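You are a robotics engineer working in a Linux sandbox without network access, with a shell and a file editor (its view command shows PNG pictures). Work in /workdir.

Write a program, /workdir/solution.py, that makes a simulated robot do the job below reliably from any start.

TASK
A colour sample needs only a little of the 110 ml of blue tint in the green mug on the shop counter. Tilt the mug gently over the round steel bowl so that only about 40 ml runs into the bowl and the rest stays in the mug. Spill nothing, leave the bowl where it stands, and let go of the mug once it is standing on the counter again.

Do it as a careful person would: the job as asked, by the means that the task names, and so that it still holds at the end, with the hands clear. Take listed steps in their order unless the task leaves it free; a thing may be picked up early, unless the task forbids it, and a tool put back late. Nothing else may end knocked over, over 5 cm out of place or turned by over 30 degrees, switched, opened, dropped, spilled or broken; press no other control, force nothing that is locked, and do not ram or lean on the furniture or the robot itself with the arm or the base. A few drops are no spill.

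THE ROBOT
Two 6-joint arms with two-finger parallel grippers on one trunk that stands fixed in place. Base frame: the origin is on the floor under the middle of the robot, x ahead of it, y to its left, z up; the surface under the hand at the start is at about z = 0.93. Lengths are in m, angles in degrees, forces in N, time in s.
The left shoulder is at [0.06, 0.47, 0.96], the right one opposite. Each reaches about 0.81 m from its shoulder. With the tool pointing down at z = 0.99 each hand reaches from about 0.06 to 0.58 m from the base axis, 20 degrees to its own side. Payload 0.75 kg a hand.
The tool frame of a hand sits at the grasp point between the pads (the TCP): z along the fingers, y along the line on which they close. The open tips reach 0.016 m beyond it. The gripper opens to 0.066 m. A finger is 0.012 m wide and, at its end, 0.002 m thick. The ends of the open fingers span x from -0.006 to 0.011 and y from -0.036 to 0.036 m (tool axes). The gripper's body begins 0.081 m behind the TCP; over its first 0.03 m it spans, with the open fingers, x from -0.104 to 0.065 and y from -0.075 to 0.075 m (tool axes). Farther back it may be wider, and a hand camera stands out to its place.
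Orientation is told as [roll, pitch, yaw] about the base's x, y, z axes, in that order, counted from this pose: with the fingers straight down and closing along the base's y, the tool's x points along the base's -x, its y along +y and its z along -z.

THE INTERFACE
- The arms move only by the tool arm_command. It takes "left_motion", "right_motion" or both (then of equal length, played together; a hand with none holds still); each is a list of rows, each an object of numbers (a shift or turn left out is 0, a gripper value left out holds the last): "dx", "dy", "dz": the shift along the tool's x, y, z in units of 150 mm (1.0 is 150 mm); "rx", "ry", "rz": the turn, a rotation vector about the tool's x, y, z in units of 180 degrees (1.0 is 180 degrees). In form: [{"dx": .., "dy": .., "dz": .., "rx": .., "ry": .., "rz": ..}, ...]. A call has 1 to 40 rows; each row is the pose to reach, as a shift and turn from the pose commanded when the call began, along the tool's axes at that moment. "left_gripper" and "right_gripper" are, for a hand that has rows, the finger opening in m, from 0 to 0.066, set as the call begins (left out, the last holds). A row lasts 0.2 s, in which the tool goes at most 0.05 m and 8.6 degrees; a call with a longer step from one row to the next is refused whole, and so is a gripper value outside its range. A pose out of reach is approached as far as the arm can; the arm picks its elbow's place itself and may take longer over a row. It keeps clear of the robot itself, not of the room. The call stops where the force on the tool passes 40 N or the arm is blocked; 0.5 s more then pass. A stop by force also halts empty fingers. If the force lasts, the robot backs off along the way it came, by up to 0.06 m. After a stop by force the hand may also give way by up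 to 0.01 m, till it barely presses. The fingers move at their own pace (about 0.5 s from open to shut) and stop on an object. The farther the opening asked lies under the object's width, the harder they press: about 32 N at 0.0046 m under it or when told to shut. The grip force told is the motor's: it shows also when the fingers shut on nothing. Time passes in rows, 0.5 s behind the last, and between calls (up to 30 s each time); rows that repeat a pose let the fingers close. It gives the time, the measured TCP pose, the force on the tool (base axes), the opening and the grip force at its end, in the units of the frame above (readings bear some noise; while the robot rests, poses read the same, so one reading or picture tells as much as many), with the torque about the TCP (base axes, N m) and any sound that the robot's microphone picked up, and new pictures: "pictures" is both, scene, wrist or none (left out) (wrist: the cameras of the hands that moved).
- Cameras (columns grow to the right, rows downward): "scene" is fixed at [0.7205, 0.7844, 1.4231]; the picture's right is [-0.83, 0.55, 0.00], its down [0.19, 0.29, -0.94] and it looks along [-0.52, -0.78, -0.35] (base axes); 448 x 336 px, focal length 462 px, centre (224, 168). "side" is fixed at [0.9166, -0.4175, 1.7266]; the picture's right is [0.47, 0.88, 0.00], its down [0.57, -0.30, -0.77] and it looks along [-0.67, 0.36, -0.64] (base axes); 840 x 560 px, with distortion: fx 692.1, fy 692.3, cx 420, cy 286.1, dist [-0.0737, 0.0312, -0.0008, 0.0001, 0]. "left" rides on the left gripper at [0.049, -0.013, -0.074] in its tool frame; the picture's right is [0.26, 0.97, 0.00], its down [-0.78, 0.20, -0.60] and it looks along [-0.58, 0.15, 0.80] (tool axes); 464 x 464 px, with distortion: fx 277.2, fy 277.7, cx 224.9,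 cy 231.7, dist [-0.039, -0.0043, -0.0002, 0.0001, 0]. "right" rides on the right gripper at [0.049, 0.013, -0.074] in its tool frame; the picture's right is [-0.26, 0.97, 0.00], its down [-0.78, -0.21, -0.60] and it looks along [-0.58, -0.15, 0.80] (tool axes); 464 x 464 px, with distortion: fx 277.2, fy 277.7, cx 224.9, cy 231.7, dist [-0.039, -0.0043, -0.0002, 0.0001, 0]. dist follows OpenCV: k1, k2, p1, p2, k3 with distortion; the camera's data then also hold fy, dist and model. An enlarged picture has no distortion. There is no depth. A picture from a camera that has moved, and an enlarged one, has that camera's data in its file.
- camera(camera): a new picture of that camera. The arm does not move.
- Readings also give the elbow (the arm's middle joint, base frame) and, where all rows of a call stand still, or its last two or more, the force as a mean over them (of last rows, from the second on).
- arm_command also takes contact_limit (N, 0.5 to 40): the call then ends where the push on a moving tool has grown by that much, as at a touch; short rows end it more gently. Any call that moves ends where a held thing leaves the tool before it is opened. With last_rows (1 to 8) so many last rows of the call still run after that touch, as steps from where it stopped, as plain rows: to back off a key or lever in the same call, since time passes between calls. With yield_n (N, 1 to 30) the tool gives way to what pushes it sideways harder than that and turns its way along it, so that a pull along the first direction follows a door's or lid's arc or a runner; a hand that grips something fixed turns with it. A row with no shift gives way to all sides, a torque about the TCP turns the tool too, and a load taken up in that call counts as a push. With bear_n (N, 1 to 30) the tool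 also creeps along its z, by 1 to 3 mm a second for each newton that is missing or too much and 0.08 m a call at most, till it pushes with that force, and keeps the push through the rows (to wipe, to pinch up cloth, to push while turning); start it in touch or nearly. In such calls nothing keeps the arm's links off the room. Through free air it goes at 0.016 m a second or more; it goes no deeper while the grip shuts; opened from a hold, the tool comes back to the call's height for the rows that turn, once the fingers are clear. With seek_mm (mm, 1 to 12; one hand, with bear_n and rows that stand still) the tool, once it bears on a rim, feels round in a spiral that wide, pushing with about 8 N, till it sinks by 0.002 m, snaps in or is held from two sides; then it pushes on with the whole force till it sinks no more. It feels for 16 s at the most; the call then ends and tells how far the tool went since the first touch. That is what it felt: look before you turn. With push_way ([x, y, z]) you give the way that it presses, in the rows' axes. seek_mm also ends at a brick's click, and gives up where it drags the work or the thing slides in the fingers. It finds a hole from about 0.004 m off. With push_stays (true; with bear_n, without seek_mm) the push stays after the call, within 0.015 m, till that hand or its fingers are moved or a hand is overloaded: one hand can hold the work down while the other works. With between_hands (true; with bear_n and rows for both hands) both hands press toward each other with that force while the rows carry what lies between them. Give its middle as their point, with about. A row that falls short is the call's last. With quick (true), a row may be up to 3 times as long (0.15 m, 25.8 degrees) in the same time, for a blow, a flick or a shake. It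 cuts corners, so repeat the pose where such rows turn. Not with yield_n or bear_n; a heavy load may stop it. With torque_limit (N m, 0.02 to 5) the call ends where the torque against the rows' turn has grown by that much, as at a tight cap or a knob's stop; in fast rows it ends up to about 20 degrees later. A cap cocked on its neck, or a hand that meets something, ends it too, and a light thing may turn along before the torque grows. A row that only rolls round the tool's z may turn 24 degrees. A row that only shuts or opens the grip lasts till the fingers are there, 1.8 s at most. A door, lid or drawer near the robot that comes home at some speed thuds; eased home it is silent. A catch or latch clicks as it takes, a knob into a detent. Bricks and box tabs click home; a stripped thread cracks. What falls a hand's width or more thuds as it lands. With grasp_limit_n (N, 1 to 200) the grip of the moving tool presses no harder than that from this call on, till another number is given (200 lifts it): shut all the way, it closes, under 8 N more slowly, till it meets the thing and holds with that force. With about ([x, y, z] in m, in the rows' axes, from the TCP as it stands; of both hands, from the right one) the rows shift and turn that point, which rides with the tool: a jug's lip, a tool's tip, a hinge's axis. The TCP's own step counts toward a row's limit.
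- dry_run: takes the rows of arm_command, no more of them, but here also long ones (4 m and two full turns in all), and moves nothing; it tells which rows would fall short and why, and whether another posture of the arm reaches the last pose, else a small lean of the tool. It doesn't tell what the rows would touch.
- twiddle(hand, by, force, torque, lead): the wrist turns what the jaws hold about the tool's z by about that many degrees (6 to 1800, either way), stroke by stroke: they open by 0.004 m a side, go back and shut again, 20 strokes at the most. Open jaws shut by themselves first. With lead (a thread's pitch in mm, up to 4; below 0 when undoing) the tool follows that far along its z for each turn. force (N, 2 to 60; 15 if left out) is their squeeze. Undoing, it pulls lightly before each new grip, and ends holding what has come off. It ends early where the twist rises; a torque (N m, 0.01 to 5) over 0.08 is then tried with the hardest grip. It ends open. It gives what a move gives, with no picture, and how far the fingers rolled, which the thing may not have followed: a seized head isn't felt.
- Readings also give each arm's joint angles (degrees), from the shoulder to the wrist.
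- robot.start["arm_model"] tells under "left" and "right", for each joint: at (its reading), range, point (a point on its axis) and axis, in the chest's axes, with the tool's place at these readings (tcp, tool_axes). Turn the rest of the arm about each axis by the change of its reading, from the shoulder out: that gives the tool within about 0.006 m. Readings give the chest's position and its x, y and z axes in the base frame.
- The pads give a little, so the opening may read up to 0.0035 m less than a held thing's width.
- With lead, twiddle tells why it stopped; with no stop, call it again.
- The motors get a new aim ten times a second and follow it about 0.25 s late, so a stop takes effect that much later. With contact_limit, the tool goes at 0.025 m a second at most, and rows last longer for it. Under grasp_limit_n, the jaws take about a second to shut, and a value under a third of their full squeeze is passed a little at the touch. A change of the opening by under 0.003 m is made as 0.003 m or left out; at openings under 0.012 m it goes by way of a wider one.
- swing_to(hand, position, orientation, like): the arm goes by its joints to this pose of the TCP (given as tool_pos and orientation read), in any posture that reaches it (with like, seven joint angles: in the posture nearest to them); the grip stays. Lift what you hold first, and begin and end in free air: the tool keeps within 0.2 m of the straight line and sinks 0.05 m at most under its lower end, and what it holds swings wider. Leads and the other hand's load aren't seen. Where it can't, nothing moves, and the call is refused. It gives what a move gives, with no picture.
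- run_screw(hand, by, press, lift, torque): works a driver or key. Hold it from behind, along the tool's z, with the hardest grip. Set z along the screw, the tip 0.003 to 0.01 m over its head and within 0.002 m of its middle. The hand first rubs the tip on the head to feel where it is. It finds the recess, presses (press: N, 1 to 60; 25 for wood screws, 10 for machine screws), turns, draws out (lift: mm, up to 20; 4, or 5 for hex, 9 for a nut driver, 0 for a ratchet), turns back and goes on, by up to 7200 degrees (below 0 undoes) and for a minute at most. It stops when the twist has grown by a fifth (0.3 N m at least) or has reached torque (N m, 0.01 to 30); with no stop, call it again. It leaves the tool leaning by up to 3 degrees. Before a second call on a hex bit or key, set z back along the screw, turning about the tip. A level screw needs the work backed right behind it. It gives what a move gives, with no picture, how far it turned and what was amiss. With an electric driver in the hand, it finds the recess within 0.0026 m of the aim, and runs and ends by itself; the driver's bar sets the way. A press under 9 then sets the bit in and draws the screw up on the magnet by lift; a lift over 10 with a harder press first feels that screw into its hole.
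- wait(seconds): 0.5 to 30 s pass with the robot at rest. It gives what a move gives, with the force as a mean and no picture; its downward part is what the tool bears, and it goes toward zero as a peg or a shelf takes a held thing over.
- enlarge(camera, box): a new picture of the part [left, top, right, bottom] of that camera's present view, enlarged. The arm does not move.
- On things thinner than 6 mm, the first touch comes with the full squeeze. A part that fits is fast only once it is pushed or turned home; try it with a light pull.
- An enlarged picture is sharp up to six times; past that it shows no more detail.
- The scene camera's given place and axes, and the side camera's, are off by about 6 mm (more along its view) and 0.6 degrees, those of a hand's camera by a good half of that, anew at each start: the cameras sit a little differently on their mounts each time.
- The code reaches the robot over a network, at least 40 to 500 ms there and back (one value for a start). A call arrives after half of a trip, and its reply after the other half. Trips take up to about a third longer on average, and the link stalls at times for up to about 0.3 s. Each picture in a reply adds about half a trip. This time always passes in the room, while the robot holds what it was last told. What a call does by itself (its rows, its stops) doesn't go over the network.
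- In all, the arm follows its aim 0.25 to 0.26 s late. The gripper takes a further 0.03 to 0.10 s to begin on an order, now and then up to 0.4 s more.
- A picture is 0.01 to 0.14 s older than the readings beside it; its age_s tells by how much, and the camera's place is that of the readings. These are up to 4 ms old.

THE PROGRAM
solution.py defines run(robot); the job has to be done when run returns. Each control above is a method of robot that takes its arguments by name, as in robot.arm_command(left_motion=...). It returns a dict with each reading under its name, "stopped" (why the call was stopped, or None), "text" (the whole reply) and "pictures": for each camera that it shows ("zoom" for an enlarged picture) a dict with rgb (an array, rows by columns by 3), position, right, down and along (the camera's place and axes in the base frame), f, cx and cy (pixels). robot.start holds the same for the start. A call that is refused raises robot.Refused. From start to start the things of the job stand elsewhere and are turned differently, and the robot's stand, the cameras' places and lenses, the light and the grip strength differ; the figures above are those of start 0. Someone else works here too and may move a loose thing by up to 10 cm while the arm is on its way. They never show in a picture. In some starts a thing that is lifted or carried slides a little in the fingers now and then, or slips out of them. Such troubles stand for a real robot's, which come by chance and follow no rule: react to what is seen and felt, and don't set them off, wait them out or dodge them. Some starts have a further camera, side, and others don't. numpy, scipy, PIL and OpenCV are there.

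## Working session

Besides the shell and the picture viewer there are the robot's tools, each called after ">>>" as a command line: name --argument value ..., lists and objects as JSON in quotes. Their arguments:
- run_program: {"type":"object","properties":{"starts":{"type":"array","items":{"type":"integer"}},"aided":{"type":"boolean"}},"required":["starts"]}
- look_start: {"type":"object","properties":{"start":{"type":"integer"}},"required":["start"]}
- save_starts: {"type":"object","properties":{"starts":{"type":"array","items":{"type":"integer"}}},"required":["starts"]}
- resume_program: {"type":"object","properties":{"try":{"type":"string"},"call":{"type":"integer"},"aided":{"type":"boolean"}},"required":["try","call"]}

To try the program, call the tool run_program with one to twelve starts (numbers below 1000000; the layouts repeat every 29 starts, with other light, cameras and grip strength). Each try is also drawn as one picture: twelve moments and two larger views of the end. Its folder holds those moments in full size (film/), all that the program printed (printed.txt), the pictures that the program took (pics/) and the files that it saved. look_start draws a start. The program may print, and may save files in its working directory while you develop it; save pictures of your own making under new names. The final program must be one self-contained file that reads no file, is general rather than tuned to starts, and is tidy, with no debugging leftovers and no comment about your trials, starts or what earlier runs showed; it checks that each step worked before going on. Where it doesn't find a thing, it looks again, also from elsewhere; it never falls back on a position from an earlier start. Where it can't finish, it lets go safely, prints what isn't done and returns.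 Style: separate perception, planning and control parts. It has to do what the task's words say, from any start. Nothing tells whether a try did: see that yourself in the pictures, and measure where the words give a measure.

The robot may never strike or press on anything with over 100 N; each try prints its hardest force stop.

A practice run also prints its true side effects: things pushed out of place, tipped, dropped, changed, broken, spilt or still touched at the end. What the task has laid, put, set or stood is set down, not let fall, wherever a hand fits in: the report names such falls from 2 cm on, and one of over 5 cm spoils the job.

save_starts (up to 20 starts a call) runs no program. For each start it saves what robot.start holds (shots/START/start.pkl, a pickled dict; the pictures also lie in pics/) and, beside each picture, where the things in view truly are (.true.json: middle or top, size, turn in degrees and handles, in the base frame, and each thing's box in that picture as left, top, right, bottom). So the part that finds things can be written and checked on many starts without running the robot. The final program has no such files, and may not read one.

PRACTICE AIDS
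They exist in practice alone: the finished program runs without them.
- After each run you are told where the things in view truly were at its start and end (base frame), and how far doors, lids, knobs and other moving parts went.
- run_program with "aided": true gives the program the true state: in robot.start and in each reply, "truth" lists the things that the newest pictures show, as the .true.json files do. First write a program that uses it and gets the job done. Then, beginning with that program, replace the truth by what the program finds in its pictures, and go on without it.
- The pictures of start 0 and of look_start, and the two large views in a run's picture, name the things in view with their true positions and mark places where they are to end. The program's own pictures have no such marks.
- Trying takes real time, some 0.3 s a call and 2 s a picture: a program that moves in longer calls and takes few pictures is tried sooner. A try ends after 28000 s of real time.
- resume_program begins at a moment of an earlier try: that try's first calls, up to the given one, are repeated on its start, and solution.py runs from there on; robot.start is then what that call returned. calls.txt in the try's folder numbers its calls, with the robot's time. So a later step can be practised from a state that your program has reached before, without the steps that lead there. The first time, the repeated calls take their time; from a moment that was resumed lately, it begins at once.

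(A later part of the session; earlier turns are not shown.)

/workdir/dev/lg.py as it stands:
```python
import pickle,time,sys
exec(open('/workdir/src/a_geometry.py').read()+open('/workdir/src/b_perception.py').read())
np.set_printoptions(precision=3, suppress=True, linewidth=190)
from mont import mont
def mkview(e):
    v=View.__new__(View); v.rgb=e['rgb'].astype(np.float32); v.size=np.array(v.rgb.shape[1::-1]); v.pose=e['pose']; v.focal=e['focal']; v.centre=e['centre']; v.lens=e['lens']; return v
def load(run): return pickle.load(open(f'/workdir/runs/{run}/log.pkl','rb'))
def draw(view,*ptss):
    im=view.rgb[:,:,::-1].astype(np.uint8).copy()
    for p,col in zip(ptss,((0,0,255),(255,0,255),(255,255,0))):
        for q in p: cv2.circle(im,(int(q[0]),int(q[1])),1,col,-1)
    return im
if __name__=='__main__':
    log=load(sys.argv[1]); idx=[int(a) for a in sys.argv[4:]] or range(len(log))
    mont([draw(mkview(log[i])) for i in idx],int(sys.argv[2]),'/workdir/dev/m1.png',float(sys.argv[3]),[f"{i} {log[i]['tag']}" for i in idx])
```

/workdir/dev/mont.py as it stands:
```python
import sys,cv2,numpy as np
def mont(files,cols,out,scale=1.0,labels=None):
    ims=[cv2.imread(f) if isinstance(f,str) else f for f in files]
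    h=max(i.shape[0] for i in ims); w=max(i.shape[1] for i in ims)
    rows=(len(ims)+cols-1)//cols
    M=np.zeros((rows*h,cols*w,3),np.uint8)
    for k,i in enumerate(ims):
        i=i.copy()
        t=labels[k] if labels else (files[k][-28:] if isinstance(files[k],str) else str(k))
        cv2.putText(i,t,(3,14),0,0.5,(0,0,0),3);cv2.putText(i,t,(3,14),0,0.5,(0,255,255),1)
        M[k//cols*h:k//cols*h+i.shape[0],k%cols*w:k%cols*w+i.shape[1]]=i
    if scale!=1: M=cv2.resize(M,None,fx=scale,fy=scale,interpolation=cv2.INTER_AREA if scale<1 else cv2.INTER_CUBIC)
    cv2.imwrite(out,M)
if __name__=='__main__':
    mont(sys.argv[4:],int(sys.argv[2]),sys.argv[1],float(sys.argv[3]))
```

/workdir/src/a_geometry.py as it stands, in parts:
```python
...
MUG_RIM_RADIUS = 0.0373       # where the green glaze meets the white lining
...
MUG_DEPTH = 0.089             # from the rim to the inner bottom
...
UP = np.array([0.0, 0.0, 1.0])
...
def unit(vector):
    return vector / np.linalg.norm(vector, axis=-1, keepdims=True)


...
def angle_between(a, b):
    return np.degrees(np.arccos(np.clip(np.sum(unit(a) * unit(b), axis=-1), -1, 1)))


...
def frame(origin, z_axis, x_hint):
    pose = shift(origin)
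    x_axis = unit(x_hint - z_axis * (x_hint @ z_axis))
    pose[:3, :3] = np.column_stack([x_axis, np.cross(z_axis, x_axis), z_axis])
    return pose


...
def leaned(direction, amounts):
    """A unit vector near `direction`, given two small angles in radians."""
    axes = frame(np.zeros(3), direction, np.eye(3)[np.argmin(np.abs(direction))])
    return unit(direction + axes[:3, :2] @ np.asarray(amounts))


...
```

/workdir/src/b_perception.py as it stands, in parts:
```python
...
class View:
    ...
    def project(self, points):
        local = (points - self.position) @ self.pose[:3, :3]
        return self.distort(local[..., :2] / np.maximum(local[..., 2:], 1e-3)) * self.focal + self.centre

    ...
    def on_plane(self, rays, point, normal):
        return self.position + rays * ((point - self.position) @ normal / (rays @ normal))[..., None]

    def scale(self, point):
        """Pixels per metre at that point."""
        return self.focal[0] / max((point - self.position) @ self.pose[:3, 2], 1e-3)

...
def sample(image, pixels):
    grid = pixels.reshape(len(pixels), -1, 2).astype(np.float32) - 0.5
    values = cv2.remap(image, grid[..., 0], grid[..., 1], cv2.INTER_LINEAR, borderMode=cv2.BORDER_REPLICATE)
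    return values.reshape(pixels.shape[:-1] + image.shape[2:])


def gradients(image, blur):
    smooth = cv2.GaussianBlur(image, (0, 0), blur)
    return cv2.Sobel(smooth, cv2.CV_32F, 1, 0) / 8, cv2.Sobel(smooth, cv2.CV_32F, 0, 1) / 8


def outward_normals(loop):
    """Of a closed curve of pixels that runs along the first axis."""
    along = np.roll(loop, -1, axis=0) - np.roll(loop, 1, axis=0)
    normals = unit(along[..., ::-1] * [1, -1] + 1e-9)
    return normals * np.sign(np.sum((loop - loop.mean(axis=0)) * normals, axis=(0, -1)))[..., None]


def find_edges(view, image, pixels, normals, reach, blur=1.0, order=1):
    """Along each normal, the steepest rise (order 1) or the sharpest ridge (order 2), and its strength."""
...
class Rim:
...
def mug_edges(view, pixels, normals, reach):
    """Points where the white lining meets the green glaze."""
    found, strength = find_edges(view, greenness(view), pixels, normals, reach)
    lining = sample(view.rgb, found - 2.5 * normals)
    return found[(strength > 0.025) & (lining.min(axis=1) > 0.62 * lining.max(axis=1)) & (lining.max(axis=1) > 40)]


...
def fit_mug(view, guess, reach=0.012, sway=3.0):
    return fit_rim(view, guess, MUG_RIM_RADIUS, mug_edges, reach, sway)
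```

View /workdir/dev/m1.png

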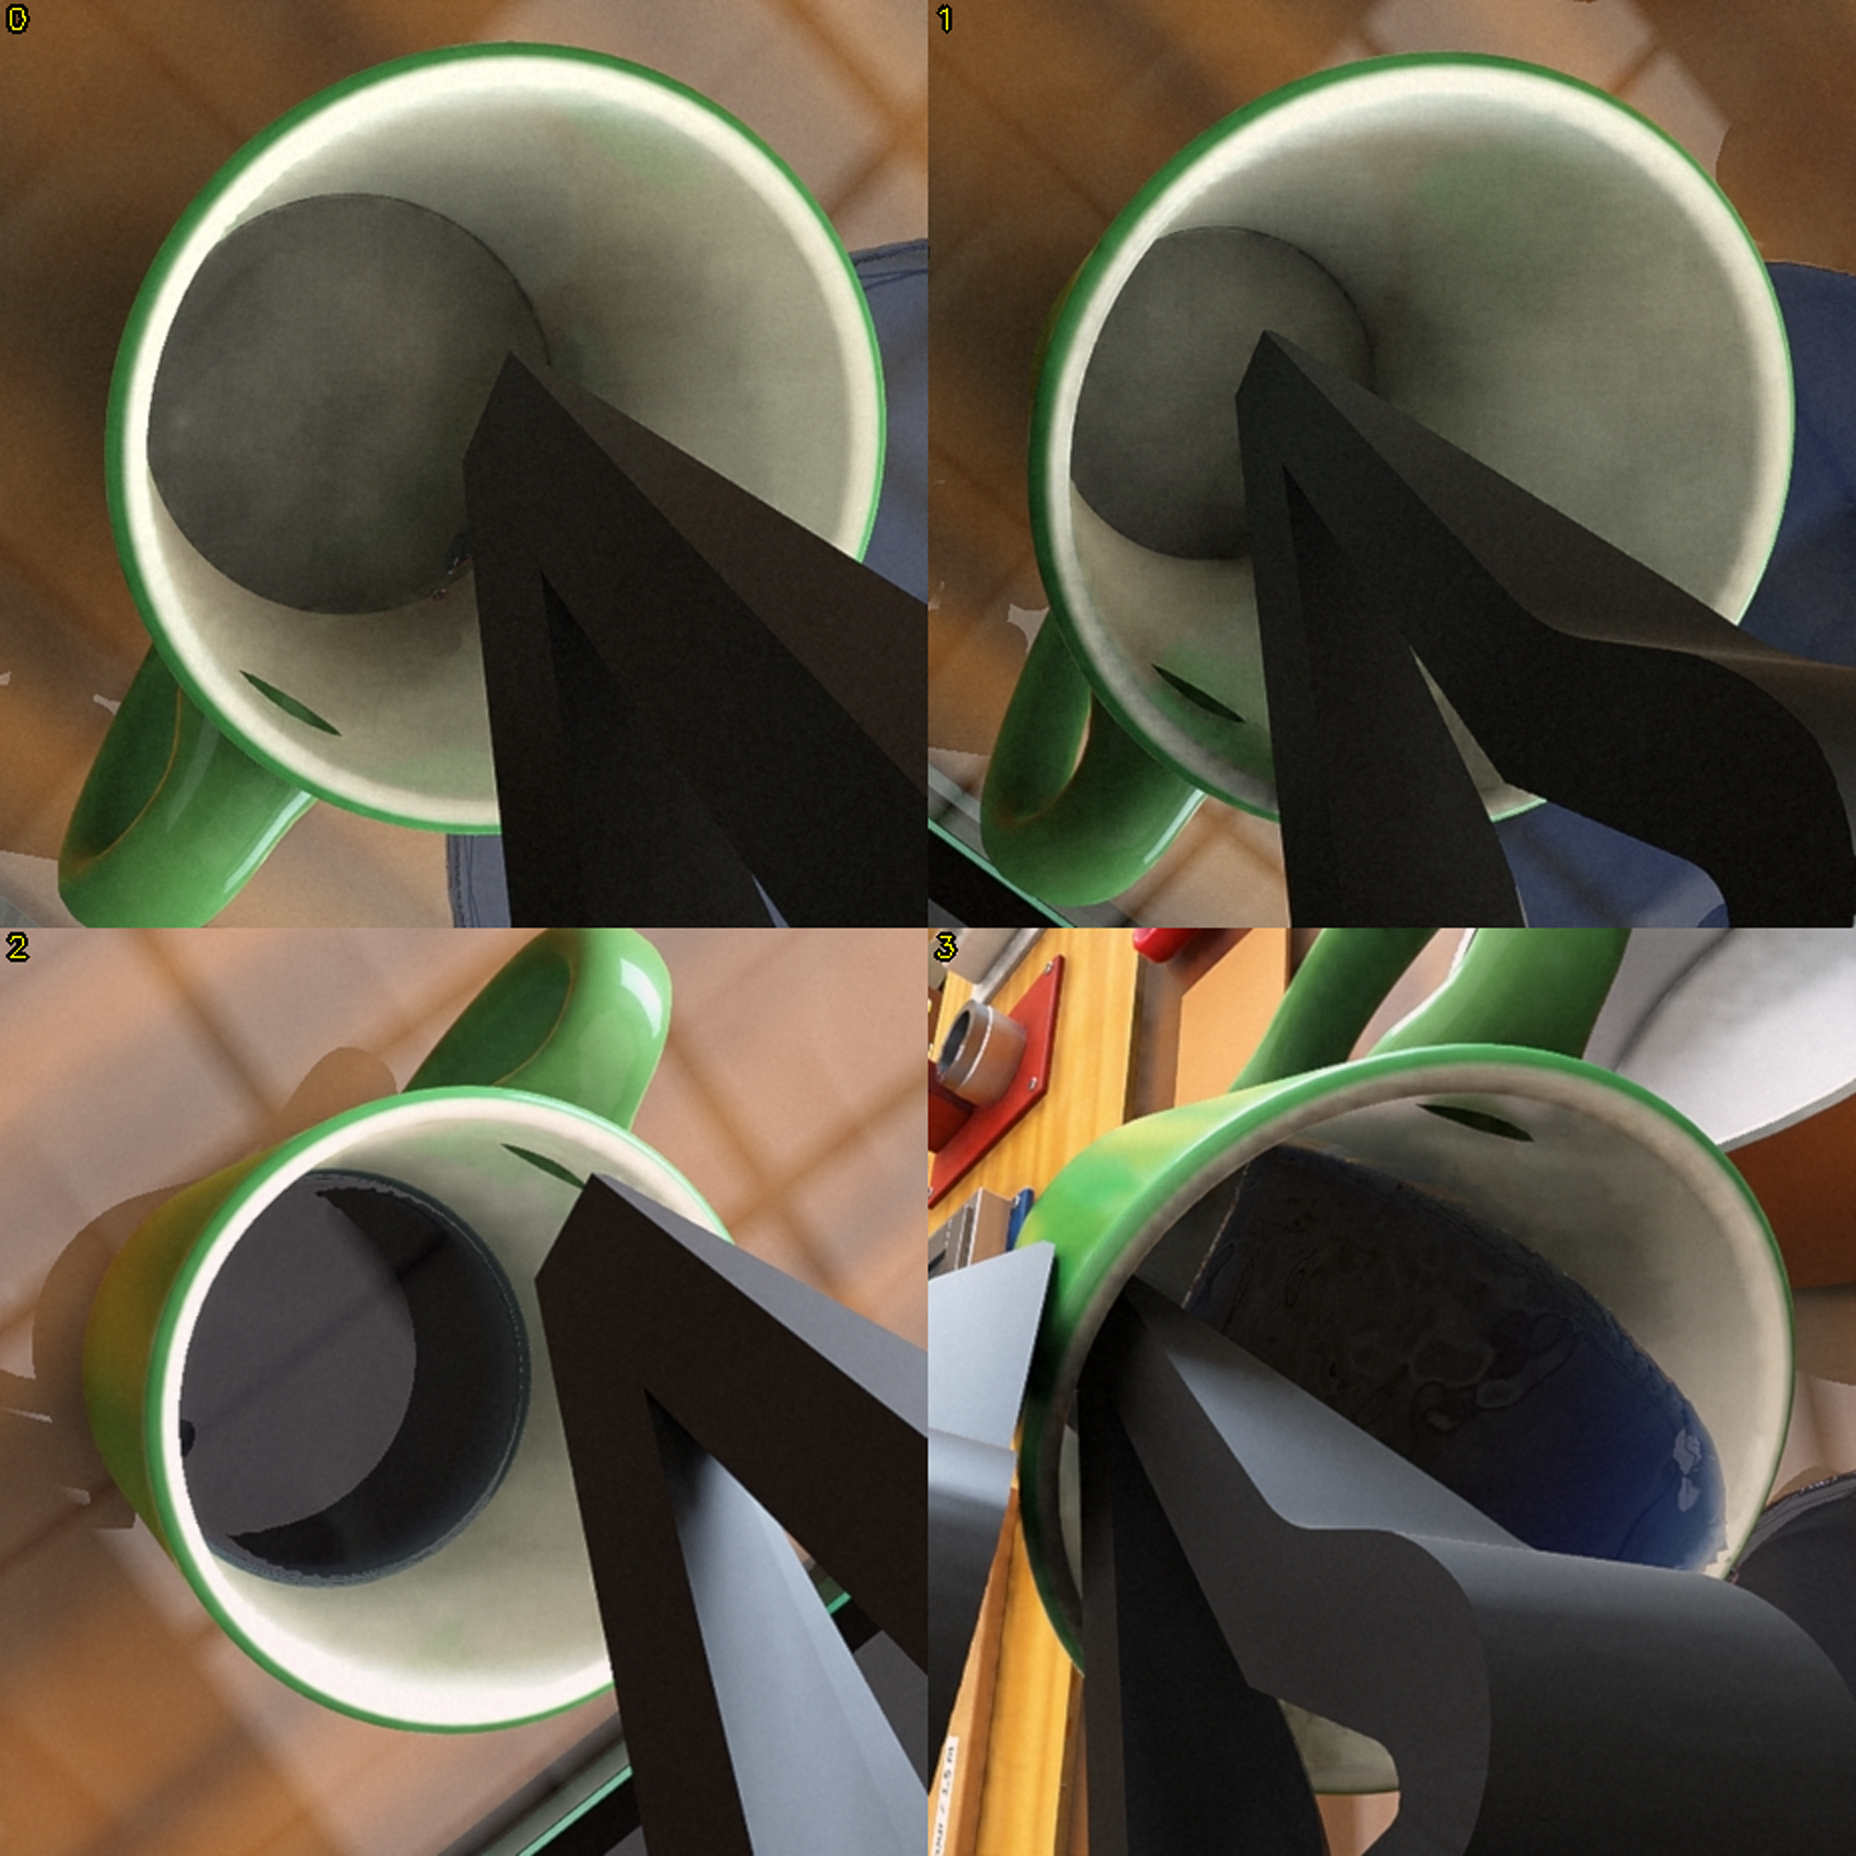

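```bash
cd /workdir/dev; cat > tint.py <<'E'
from lg import *
MUG_BORE=0.0335; MUG_DEPTH=0.0871
@dataclass
class Tint:
    """The tint's surface: its upward normal, and its height along that over the rim's middle."""
    rim: Rim
    normal: np.ndarray
    height: float
    support: int = 0

    @property
    def tilt(self):
        return angle_between(self.normal, self.rim.axis)

    @property
    def volume(self):
        return volume_under(self.height, self.tilt)

    @property
    def freeboard(self):
        return -MUG_BORE * np.sin(np.radians(self.tilt)) - self.height

    def edge(self, count=180):
        ring = self.rim.ring(MUG_BORE, count)
        depth = ((ring - self.rim.centre) @ self.normal - self.height) / (self.rim.axis @ self.normal)
        return ring - depth[:, None] * self.rim.axis, depth

def volume_under(height, tilt):
    across = np.linspace(-0.995, 0.995, 200)
    depth = MUG_DEPTH + (height + across * MUG_BORE * np.sin(np.radians(tilt))) / np.cos(np.radians(tilt))
    return 1e6 * np.pi * MUG_BORE ** 2 * np.average(depth.clip(0), weights=np.sqrt(1 - across ** 2))

def seen_inside(view, rim, points):
    """Whether points on the inner wall show through the mug's mouth."""
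    rays = unit(points - view.position)
    depth = (rim.centre - points) @ rim.axis
    mouth = np.linalg.norm(view.on_plane(rays, rim.centre, rim.axis) - rim.centre, axis=-1)
    return (mouth < MUG_BORE - 0.001) & (depth > 0.004) & (depth < MUG_DEPTH - 0.004)

def search_tint(view, rim, up, sway):
    slopes = gradients(np.log(view.rgb[..., :2].mean(axis=2) + 15), 2.0)
    ring = rim.ring(MUG_BORE, 120)
    best = (0.0, None)
    for lean in np.radians(sway) * np.mgrid[-2:3, -2:3].reshape(2, -1).T[[12] if sway == 0 else slice(None)]:
        normal = leaned(up, lean)
        heights = np.linspace(-0.085, -0.02, 100)
        depth = (((ring - rim.centre) @ normal)[:, None] - heights) / max(rim.axis @ normal, 0.05)
        points = ring[:, None] - depth[..., None] * rim.axis
        pixels = view.project(points)
        normals = outward_normals(view.project(ring[:, None] - depth.clip(0, MUG_DEPTH)[..., None] * rim.axis))
        dx, dy = (sample(slope, pixels) for slope in slopes)
        edge = dx * normals[..., 0] + dy * normals[..., 1] - 2 * np.abs(dx * normals[..., 1] - dy * normals[..., 0])
        length = np.linalg.norm(np.roll(points, 1, axis=0) - points, axis=-1)
        scores = (edge.clip(0, 0.1) * length * seen_inside(view, rim, points)).sum(axis=0)
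        best = max(best, (scores.max(), Tint(rim, normal, heights[scores.argmax()])), key=lambda entry: entry[0])
    return best[1]

def off_circle(view, rim, radius, rays):
    spots = view.on_plane(rays, rim.centre, rim.axis) - rim.centre
    slant = np.abs(rays @ rim.axis) / np.hypot(rays @ rim.axis, np.sum(rays * unit(spots), axis=1))
    return (np.linalg.norm(spots, axis=1) - radius) * slant * view.scale(rim.centre)

def fit_tint(view, rim, up=None, sway=2.0, wrim=1.0, dbg=None):
    guess = search_tint(view, rim, rim.axis if up is None else up, 0 if up is None else 2.0)
    if guess is None: return None
    shade = view.rgb[..., :2].mean(axis=2)
    def build(x):
        r = Rim(rim.centre + x[:3], leaned(rim.axis, x[3:5]))
        return Tint(r, r.axis if up is None else leaned(up, x[6:8]), x[5])
    state = np.r_[np.zeros(5), guess.height, 0, 0]
    if up is not None:
        state[6:] = least_squares(lambda a: leaned(up, a) - guess.normal, [0, 0]).x
    pix = view.project(rim.ring(MUG_RIM_RADIUS, 200)); rim_rays = view.rays(mug_edges(view, pix, outward_normals(pix), 2.5))
    for reach in (10, 5, 3):
        tint = build(state)
        points, depth = tint.edge(360)
        normals = outward_normals(view.project(points + (depth - depth.clip(0, MUG_DEPTH))[:, None] * tint.rim.axis))
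        found, strength = find_edges(view, shade, view.project(points), normals, reach)
        dark, light = sample(shade, found - 3 * normals), sample(shade, found + 3 * normals)
        good = seen_inside(view, tint.rim, points) & (strength > 2) & (dark < 0.75 * light)
        if good.sum() < 15: return None
        found, normals, spread = found[good], normals[good], max(reach / 6, 0.5)
        def misfit(x):
            p = build(x).edge(360)[0]
            along = view.project(np.roll(p, -1, axis=0)[good]) - view.project(np.roll(p, 1, axis=0)[good])
            d = found - view.project(p[good]); along = unit(along)
            return d[:, 0] * along[:, 1] - d[:, 1] * along[:, 0]
        def residuals(x):
            off = np.concatenate([misfit(x), wrim * off_circle(view, build(x).rim, MUG_RIM_RADIUS, rim_rays)])
            return np.concatenate([np.sign(off) * spread * np.sqrt(np.log1p((off / spread) ** 2)), np.degrees(x[6:]) * 2 * spread / sway])
        state = least_squares(residuals, state, x_scale=[0.001] * 3 + [0.02] * 2 + [0.001, 0.02, 0.02], method='lm').x
    m = misfit(state)
    if dbg is not None: dbg.update(pts=found[np.abs(m) < 1], bad=found[np.abs(m) >= 1], rms=np.median(np.abs(m)) * 1.48)
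    return replace(build(state), support=int(np.sum(np.abs(m) < 1)))

if __name__=='__main__':
  for run in sys.argv[1:]:
    log=load(run); ims=[];lab=[]
    for e in log:
        if e['rim'] is None or 'top' in e['tag']: continue
        v=mkview(e); rim=fit_mug(v,Rim(*e['rim']),0.003,3); t0=time.time(); D={}
        st=e['tag'] in('preobl','hover','hover2','postobl','open')
        T=fit_tint(v,rim,None if st else UP,dbg=D)
        if T is None: print(e['tag'],'none'); continue
        F=frame(np.zeros(3),UP,T.rim.axis if not st else np.array([1.,0,0]))[:3,:3]
        print(run,e['tag'].ljust(8),'true %s rim %.1f->%.1f tilt %.1f V %.1f free %.1f n %s sup %d rms %.2f %.2fs'%(e['truth'] and e['truth'][0]['tilt'],angle_between(rim.axis,UP),angle_between(T.rim.axis,UP),T.tilt,T.volume,T.freeboard*1e3,np.degrees((T.normal@F)[:2]).round(1),T.support,D['rms'],time.time()-t0))
        ims.append(draw(v,D['pts'],D['bad'])); lab.append(e['tag'])
  mont(ims,6,'m1.png',.68,lab)
E
python3 tint.py 008_start6 009_start5 009_start14 009_start6
```

```text
008_start6 preobl   true 0 rim 2.3->0.9 tilt 0.0 V 101.4 free 58.3 n [-0.4  0.9] sup 144 rms 0.15 0.14s
008_start6 hover    true 0 rim 2.2->1.0 tilt 0.0 V 97.3 free 59.5 n [-0.3  0.9] sup 103 rms 0.18 0.17s
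008_start6 down     true 0 rim 1.6->1.5 tilt 3.2 V 99.8 free 56.8 n [-1.7 -0.1] sup 66 rms 0.34 0.26s
008_start6 down     true 0 rim 1.8->2.0 tilt 2.3 V 88.2 free 60.7 n [ 2.1 -2.3] sup 69 rms 0.36 0.47s
008_start6 down     true 3 rim 4.6->4.3 tilt 6.6 V 99.3 free 54.7 n [-2.3 -0.5] sup 100 rms 0.26 0.25s
008_start6 shut     true 8 rim 9.8->9.1 tilt 9.6 V 98.9 free 52.7 n [-0.4 -0.1] sup 143 rms 0.17 0.24s
008_start6 lift     true 1 rim 1.9->1.8 tilt 2.5 V 97.1 free 58.1 n [-0.6 -0.8] sup 73 rms 0.28 0.23s
008_start6 level    true 3 rim 4.7->4.6 tilt 4.1 V 93.8 free 57.9 n [ 0.8 -1.6] sup 95 rms 0.13 0.22s
008_start6 th40     true 38 rim 40.1->39.7 tilt 40.8 V 92.0 free 24.3 n [-1.1 -1.7] sup 83 rms 0.36 0.22s
008_start6 th50     true 47 rim 48.8->48.3 tilt 49.3 V 92.3 free 14.7 n [-1.  -1.2] sup 93 rms 0.27 0.28s
008_start6 th56     true 54 rim 55.8->55.2 tilt 55.6 V 94.7 free 7.5 n [-0.4 -1. ] sup 96 rms 0.36 0.30s
008_start6 th60     true 57 rim 59.3->58.8 tilt 59.3 V 84.6 free 5.6 n [-0.4 -3.5] sup 86 rms 0.62 0.26s
008_start6 th63     true 60 rim 62.4->61.9 tilt 59.0 V 85.7 free 5.6 n [ 3.  -3.7] sup 90 rms 0.62 0.24s
008_start6 th66     true 63 rim 65.4->65.0 tilt 64.2 V 85.4 free 0.6 n [ 0.9 -2.8] sup 73 rms 0.64 0.30s
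008_start6 th69     true 66 rim 68.2->67.9 tilt 68.9 V 71.2 free -1.1 n [-1.  -2.3] sup 43 rms 1.03 0.38s
008_start6 th72     true 69 rim 71.2->71.0 tilt 69.6 V 68.2 free -1.2 n [ 1.5 -3. ] sup 31 rms 1.39 0.27s
008_start6 th72     true 69 rim 71.5->71.4 tilt 69.8 V 68.5 free -1.5 n [ 1.6 -2.2] sup 26 rms 1.25 0.44s
008_start6 th68     true 65 rim 67.6->67.4 tilt 68.4 V 74.4 free -1.3 n [-1. -2.] sup 33 rms 1.62 0.79s
008_start6 th56     true 53 rim 54.9->54.7 tilt 55.1 V 80.3 free 11.0 n [-0.4 -0.5] sup 77 rms 0.93 0.60s
008_start6 th40     true 38 rim 39.4->39.1 tilt 41.3 V 77.3 free 27.1 n [-2.1 -1.5] sup 81 rms 0.43 0.33s
008_start6 back     true 3 rim 4.7->4.5 tilt 4.6 V 81.8 free 61.0 n [ 0.2 -1.6] sup 92 rms 0.15 0.22s
008_start6 set      true 3 rim 5.0->4.9 tilt 4.7 V 83.8 free 60.4 n [ 0.3 -1. ] sup 99 rms 0.14 0.21s
008_start6 open     true 0 rim 2.0->1.4 tilt 0.0 V 87.0 free 62.4 n [-0.7  1.2] sup 71 rms 0.16 0.09s
008_start6 hover2   true 0 rim 2.6->1.4 tilt 0.0 V 85.9 free 62.7 n [-0.6  1.2] sup 122 rms 0.18 0.11s
008_start6 postobl  true 0 rim 2.3->1.0 tilt 0.0 V 89.3 free 61.8 n [-0.4  0.9] sup 169 rms 0.21 0.13s
009_start5 preobl   true 0 rim 4.8->4.1 tilt 0.0 V 79.4 free 64.6 n [-3.9 -1.2] sup 166 rms 0.22 0.11s
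009_start5 hover    true 0 rim 4.9->4.6 tilt 0.0 V 70.2 free 67.2 n [-4.4 -1.5] sup 69 rms 1.39 0.32s
009_start5 down     true 0 rim 4.6->4.5 tilt 5.5 V 66.4 free 64.7 n [-0.7 -1.8] sup 82 rms 0.49 0.24s
009_start5 down     true 0 rim 4.7->4.5 tilt 6.5 V 65.4 free 64.3 n [-1.9 -1.2] sup 103 rms 0.29 0.26s
009_start5 shut     true 1 rim 4.8->4.6 tilt 3.9 V 76.2 free 63.0 n [0.7 0.3] sup 94 rms 0.19 0.26s
009_start5 lift     true 15 rim 17.4->17.8 tilt 17.0 V 70.3 free 54.4 n [ 0.8 -0.5] sup 74 rms 0.18 0.45s
009_start5 level    true 2 rim 6.6->6.5 tilt 8.3 V 71.6 free 61.2 n [-1.7 -1. ] sup 83 rms 0.23 0.30s
009_start5 th40     true 35 rim 38.5->38.4 tilt 38.5 V 67.3 free 32.6 n [-0.1  0.4] sup 57 rms 0.29 0.29s
009_start5 th50     true 44 rim 47.4->47.4 tilt 48.5 V 65.8 free 21.6 n [-1.1  0.9] sup 62 rms 0.34 0.27s
009_start5 th56     true 51 rim 53.2->53.7 tilt 53.7 V 69.3 free 14.9 n [-0.   1.7] sup 65 rms 0.24 0.20s
009_start5 th60     true 55 rim 57.6->56.9 tilt 56.9 V 70.3 free 11.1 n [-0.   1.9] sup 63 rms 0.23 0.30s
009_start5 th63     true 59 rim 60.1->59.9 tilt 60.5 V 68.6 free 7.7 n [-0.6  1.1] sup 57 rms 0.31 0.43s
009_start5 th66     true 62 rim 63.2->63.2 tilt 62.8 V 67.7 free 5.6 n [0.4 2. ] sup 51 rms 1.01 0.52s
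009_start5 th69     true 65 rim 66.4->65.1 tilt 65.2 V 66.1 free 3.4 n [-0.2  1.4] sup 54 rms 0.61 0.41s
009_start5 th72     true 69 rim 69.8->69.1 tilt 70.7 V 59.1 free -0.4 n [-1.6  0. ] sup 49 rms 0.61 0.31s
009_start5 th75     true 72 rim 73.0->71.5 tilt 73.4 V 48.2 free -0.5 n [-1.9  0.3] sup 42 rms 0.90 0.37s
009_start5 th75     true 72 rim 73.3->71.3 tilt 71.3 V 54.9 free -0.1 n [-0.   0.1] sup 49 rms 0.71 0.44s
009_start5 th71     true 67 rim 68.4->66.6 tilt 68.9 V 64.7 free 0.2 n [-2.3  1. ] sup 43 rms 0.90 0.43s
009_start5 th56     true 50 rim 53.2->52.3 tilt 53.2 V 53.1 free 19.5 n [-0.9  1.8] sup 59 rms 0.39 0.23s
009_start5 th40     true 33 rim 37.2->36.7 tilt 37.3 V 53.7 free 37.5 n [-0.5  0.8] sup 52 rms 0.27 0.30s
009_start5 back     true 1 rim 5.6->5.3 tilt 5.0 V 61.8 free 66.4 n [ 0.5 -1.1] sup 97 rms 0.16 0.31s
009_start5 set      true 1 rim 3.9->3.1 tilt 3.3 V 60.3 free 67.9 n [ 0.3 -1.7] sup 103 rms 0.20 0.29s
009_start5 open     true 0 rim 4.9->2.4 tilt 0.0 V 48.9 free 73.2 n [-2.4  0.3] sup 113 rms 0.27 0.90s
009_start5 hover2   true 0 rim 4.3->3.2 tilt 0.0 V 60.4 free 70.0 n [-3.2 -0.3] sup 148 rms 0.23 0.12s
009_start5 postobl  true 0 rim 4.9->4.1 tilt 0.0 V 64.4 free 68.8 n [-3.9 -1.3] sup 148 rms 0.33 0.13s
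009_start14 preobl   true 0 rim 2.7->2.5 tilt 0.0 V 88.7 free 61.9 n [-2.  -1.5] sup 189 rms 0.17 0.12s
009_start14 hover    true 0 rim 1.9->2.0 tilt 0.0 V 67.1 free 68.1 n [-2.   0.3] sup 114 rms 0.32 0.15s
009_start14 down     true 0 rim 1.3->1.1 tilt 1.5 V 74.0 free 65.2 n [-0.2 -0.5] sup 52 rms 0.12 0.21s
009_start14 down     true 2 rim 3.3->3.2 tilt 4.5 V 75.1 free 63.0 n [-1.3  0.1] sup 78 rms 0.36 0.32s
009_start14 down     true 4 rim 4.9->4.8 tilt 4.6 V 78.2 free 62.0 n [ 0.2 -0.3] sup 83 rms 0.44 0.28s
009_start14 shut     true 6 rim 7.6->7.3 tilt 7.6 V 80.8 free 59.2 n [-0.3  0.9] sup 68 rms 0.29 0.36s
009_start14 lift     true 19 rim 21.1->20.8 tilt 20.9 V 78.9 free 48.5 n [-0.1 -1.5] sup 108 rms 0.24 0.27s
009_start14 level    true 2 rim 5.2->4.0 tilt 5.7 V 79.6 free 60.8 n [-1.3 -2.2] sup 68 rms 0.55 0.38s
009_start14 th40     true 38 rim 40.1->39.9 tilt 40.0 V 81.8 free 27.4 n [-0.2 -0.2] sup 112 rms 0.43 0.22s
009_start14 th50     true 48 rim 49.5->49.4 tilt 49.3 V 82.9 free 16.8 n [ 0.1 -0.4] sup 109 rms 0.36 0.54s
009_start14 th56     true 54 rim 55.6->55.5 tilt 55.5 V 83.1 free 9.9 n [ 0.  -0.4] sup 105 rms 0.26 0.41s
009_start14 th60     true 58 rim 59.3->59.2 tilt 60.2 V 78.5 free 5.9 n [-1.  -1.2] sup 94 rms 0.31 0.68s
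009_start14 th66     true 64 rim 65.6->65.6 tilt 65.0 V 85.6 free -0.2 n [0.7 0. ] sup 63 rms 0.67 0.61s
009_start14 th72     true 70 rim 71.4->71.3 tilt 71.0 V 61.2 free -1.0 n [ 0.3 -1.3] sup 39 rms 0.98 0.43s
009_start14 th78     true 76 rim 77.2->77.3 tilt 77.7 V 39.7 free -2.4 n [-0.4  0.3] sup 32 rms 0.99 0.38s
009_start14 th84     true 83 rim 83.3->83.4 tilt 84.3 V 18.8 free -2.8 n [-0.9  0.1] sup 18 rms 0.44 0.36s
009_start14 th90     true 88 rim 89.1->89.1 tilt 84.5 V 18.1 free -2.7 n [ 4.6 -0.6] sup 18 rms 0.40 0.24s
th96 none
th102 none
th102 none
th98 none
th56 none
th40 none
back none
set none
open none
hover2 none
postobl none
009_start6 preobl   true 0 rim 2.2->1.0 tilt 0.0 V 101.1 free 58.4 n [-0.3  0.9] sup 194 rms 0.20 0.10s
009_start6 hover    true 0 rim 2.5->0.9 tilt 0.0 V 100.8 free 58.5 n [-0.3  0.8] sup 132 rms 0.21 0.17s
009_start6 down     true 0 rim 1.8->1.4 tilt 3.2 V 99.9 free 56.8 n [-1.7  0.4] sup 105 rms 0.26 0.42s
009_start6 down     true 0 rim 1.7->1.5 tilt 3.4 V 99.6 free 56.7 n [-1.9 -0.6] sup 81 rms 0.27 0.24s
009_start6 shut     true 2 rim 3.7->3.3 tilt 4.6 V 100.4 free 55.7 n [-1.4 -0.2] sup 107 rms 0.15 0.20s
009_start6 lift     true 13 rim 14.7->14.4 tilt 15.6 V 93.8 free 49.3 n [-1.1 -1.9] sup 72 rms 0.20 0.51s
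009_start6 level    true 1 rim 2.3->2.1 tilt 3.5 V 92.9 free 58.6 n [-0.1 -2.8] sup 96 rms 0.22 0.24s
009_start6 th40     true 39 rim 40.6->40.6 tilt 43.1 V 89.1 free 22.3 n [-2.6 -0.7] sup 60 rms 0.38 0.23s
009_start6 th50     true 48 rim 49.2->49.1 tilt 52.3 V 86.2 free 12.7 n [-3.2 -1.2] sup 69 rms 0.48 0.26s
009_start6 th56     true 55 rim 55.9->55.8 tilt 57.7 V 89.6 free 6.3 n [-1.9 -1.7] sup 64 rms 0.37 0.39s
009_start6 th60     true 59 rim 60.3->60.2 tilt 61.4 V 88.8 free 2.7 n [-1.2 -1.3] sup 60 rms 0.55 0.34s
009_start6 th63     true 61 rim 62.7->62.6 tilt 62.0 V 86.0 free 2.6 n [ 0.6 -1.8] sup 57 rms 0.53 0.32s
009_start6 th66     true 64 rim 65.8->65.7 tilt 62.6 V 83.6 free 2.5 n [ 3.1 -1.7] sup 55 rms 0.74 0.37s
009_start6 th69     true 68 rim 69.1->69.2 tilt 70.2 V 70.5 free -2.1 n [-1.  -1.2] sup 34 rms 1.17 0.40s
009_start6 th72     true 70 rim 71.1->71.1 tilt 70.2 V 70.2 free -2.1 n [ 1.  -1.6] sup 29 rms 1.10 0.26s
009_start6 th75     true 73 rim 74.6->74.4 tilt 70.2 V 68.9 free -1.8 n [ 4.2 -2.3] sup 29 rms 1.11 0.27s
009_start6 th78     true 75 rim 77.1->77.2 tilt 79.0 V 40.9 free -3.7 n [-1.8  0.2] sup 14 rms 1.21 0.29s
009_start6 th78     true 76 rim 77.9->77.9 tilt 79.0 V 40.3 free -3.6 n [-1.1  0.1] sup 13 rms 1.58 0.29s
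009_start6 th74     true 72 rim 73.7->73.8 tilt 78.4 V 43.2 free -3.7 n [-4.6  0.7] sup 18 rms 1.25 0.43s
009_start6 th56     true 54 rim 55.3->55.3 tilt 56.7 V 49.1 free 16.6 n [-1.5  0.2] sup 43 rms 0.18 0.37s
009_start6 th40     true 38 rim 39.2->39.2 tilt 42.9 V 45.6 free 33.4 n [-3.6  1.7] sup 41 rms 0.38 0.26s
009_start6 back     true 3 rim 4.6->4.3 tilt 7.5 V 49.7 free 68.0 n [-2.9 -2.2] sup 78 rms 0.25 0.41s
009_start6 set      true 0 rim 2.0->1.9 tilt 4.1 V 48.8 free 70.7 n [-0.1 -3.6] sup 89 rms 0.25 0.41s
009_start6 open     true 0 rim 2.1->2.4 tilt 0.0 V 41.3 free 75.4 n [1.1 2.1] sup 111 rms 0.38 0.21s
009_start6 hover2   true 0 rim 2.5->1.6 tilt 0.0 V 50.2 free 72.8 n [0.5 1.5] sup 132 rms 0.21 0.26s
009_start6 postobl  true 0 rim 2.1->1.0 tilt 0.0 V 52.8 free 72.1 n [-0.1  1. ] sup 159 rms 0.16 0.13s
```

View /workdir/dev/m1.png

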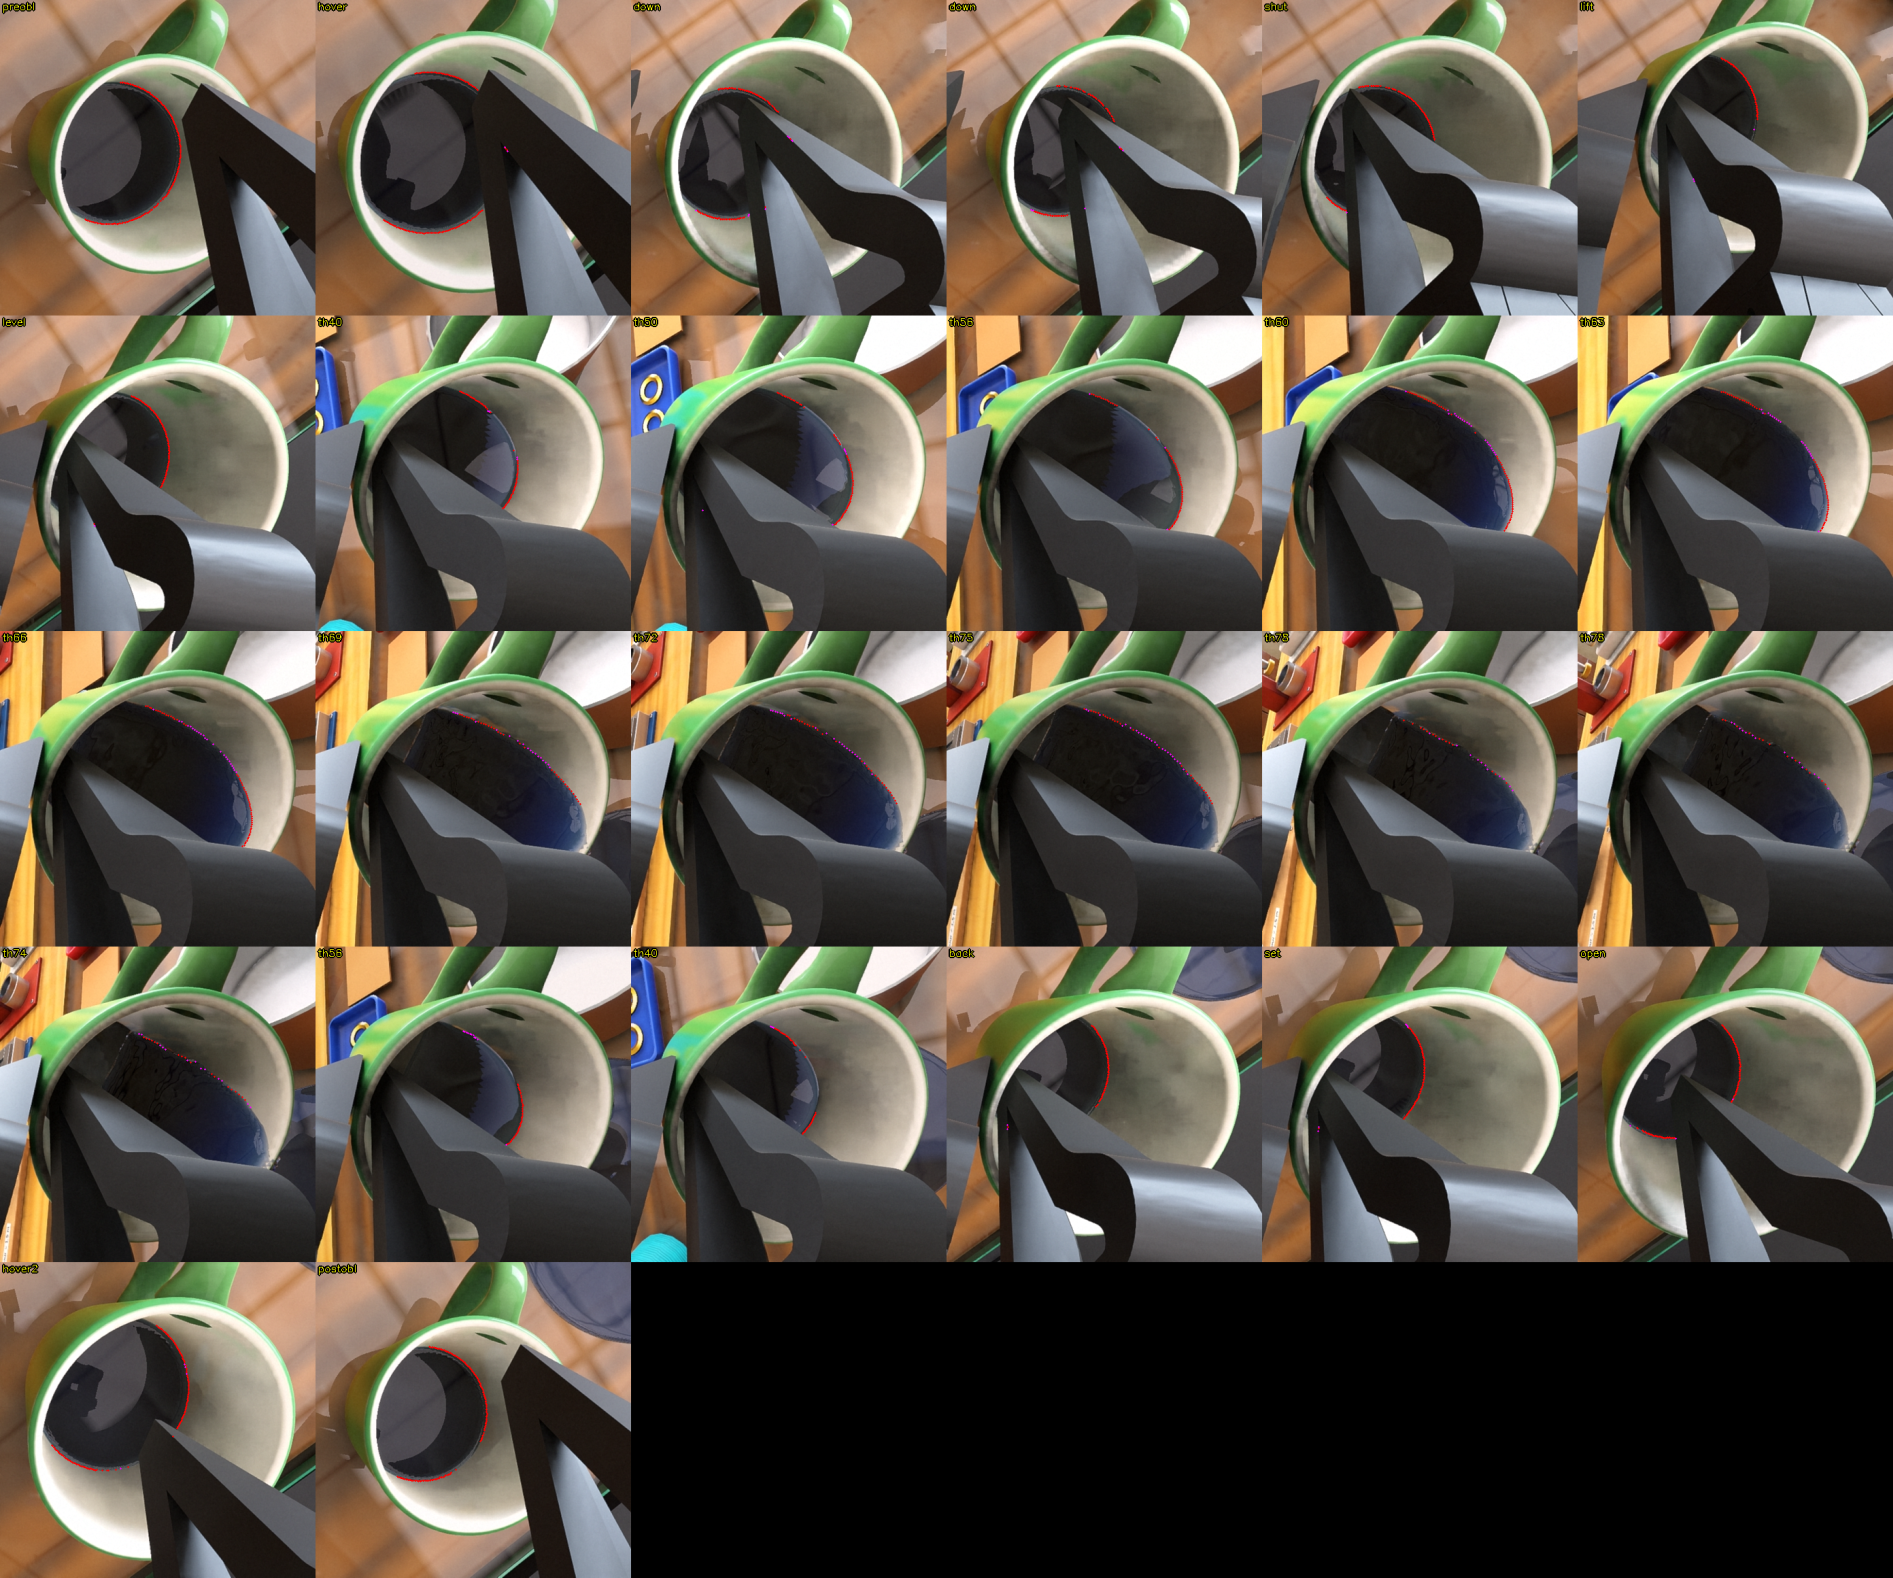

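```bash
cd /workdir/dev; cat > v2.py <<'E'
from tint import *
rows=[];lab=[]
for run,tag in [('009_start14','preobl'),('009_start14','hover'),('009_start14','level'),('009_start14','th40'),('009_start14','th56'),('009_start5','preobl'),('009_start5','hover'),('009_start5','level'),('009_start5','th40'),('009_start6','preobl'),('009_start6','hover'),('009_start6','level'),('009_start6','th40'),('009_start6','th56'),('009_start6','th63')]:
    e=[e for e in load(run) if e['tag']==tag][0]; v=mkview(e); rim=fit_mug(v,Rim(*e['rim']),0.003,3); D={}
    T=fit_tint(v,rim,None if tag in('preobl','hover') else UP,dbg=D)
    p,d=T.edge(900); pix=v.project(p); n=outward_normals(pix); ok=seen_inside(v,T.rim,p)
    k=np.argmin(ok.astype(float)+np.roll(ok,1)+np.roll(ok,-1)); pix,n,ok=[np.roll(a,-k,0) for a in (pix,n,ok)]
    s=np.arange(-12,12.01,.25); im=sample(v.rgb,pix[:,None]+s[None,:,None]*n[:,None]).transpose(1,0,2)
    im=255*(im/255)**.6; im[48,::8]=[255,0,0]; rows.append(im[::-1,:,::-1].astype(np.uint8)); lab.append(f'{run} {tag} {T.volume:.0f}')
mont(rows,2,'m1.png',1,lab)
E
python3 v2.py
```

```text
(no output)
```

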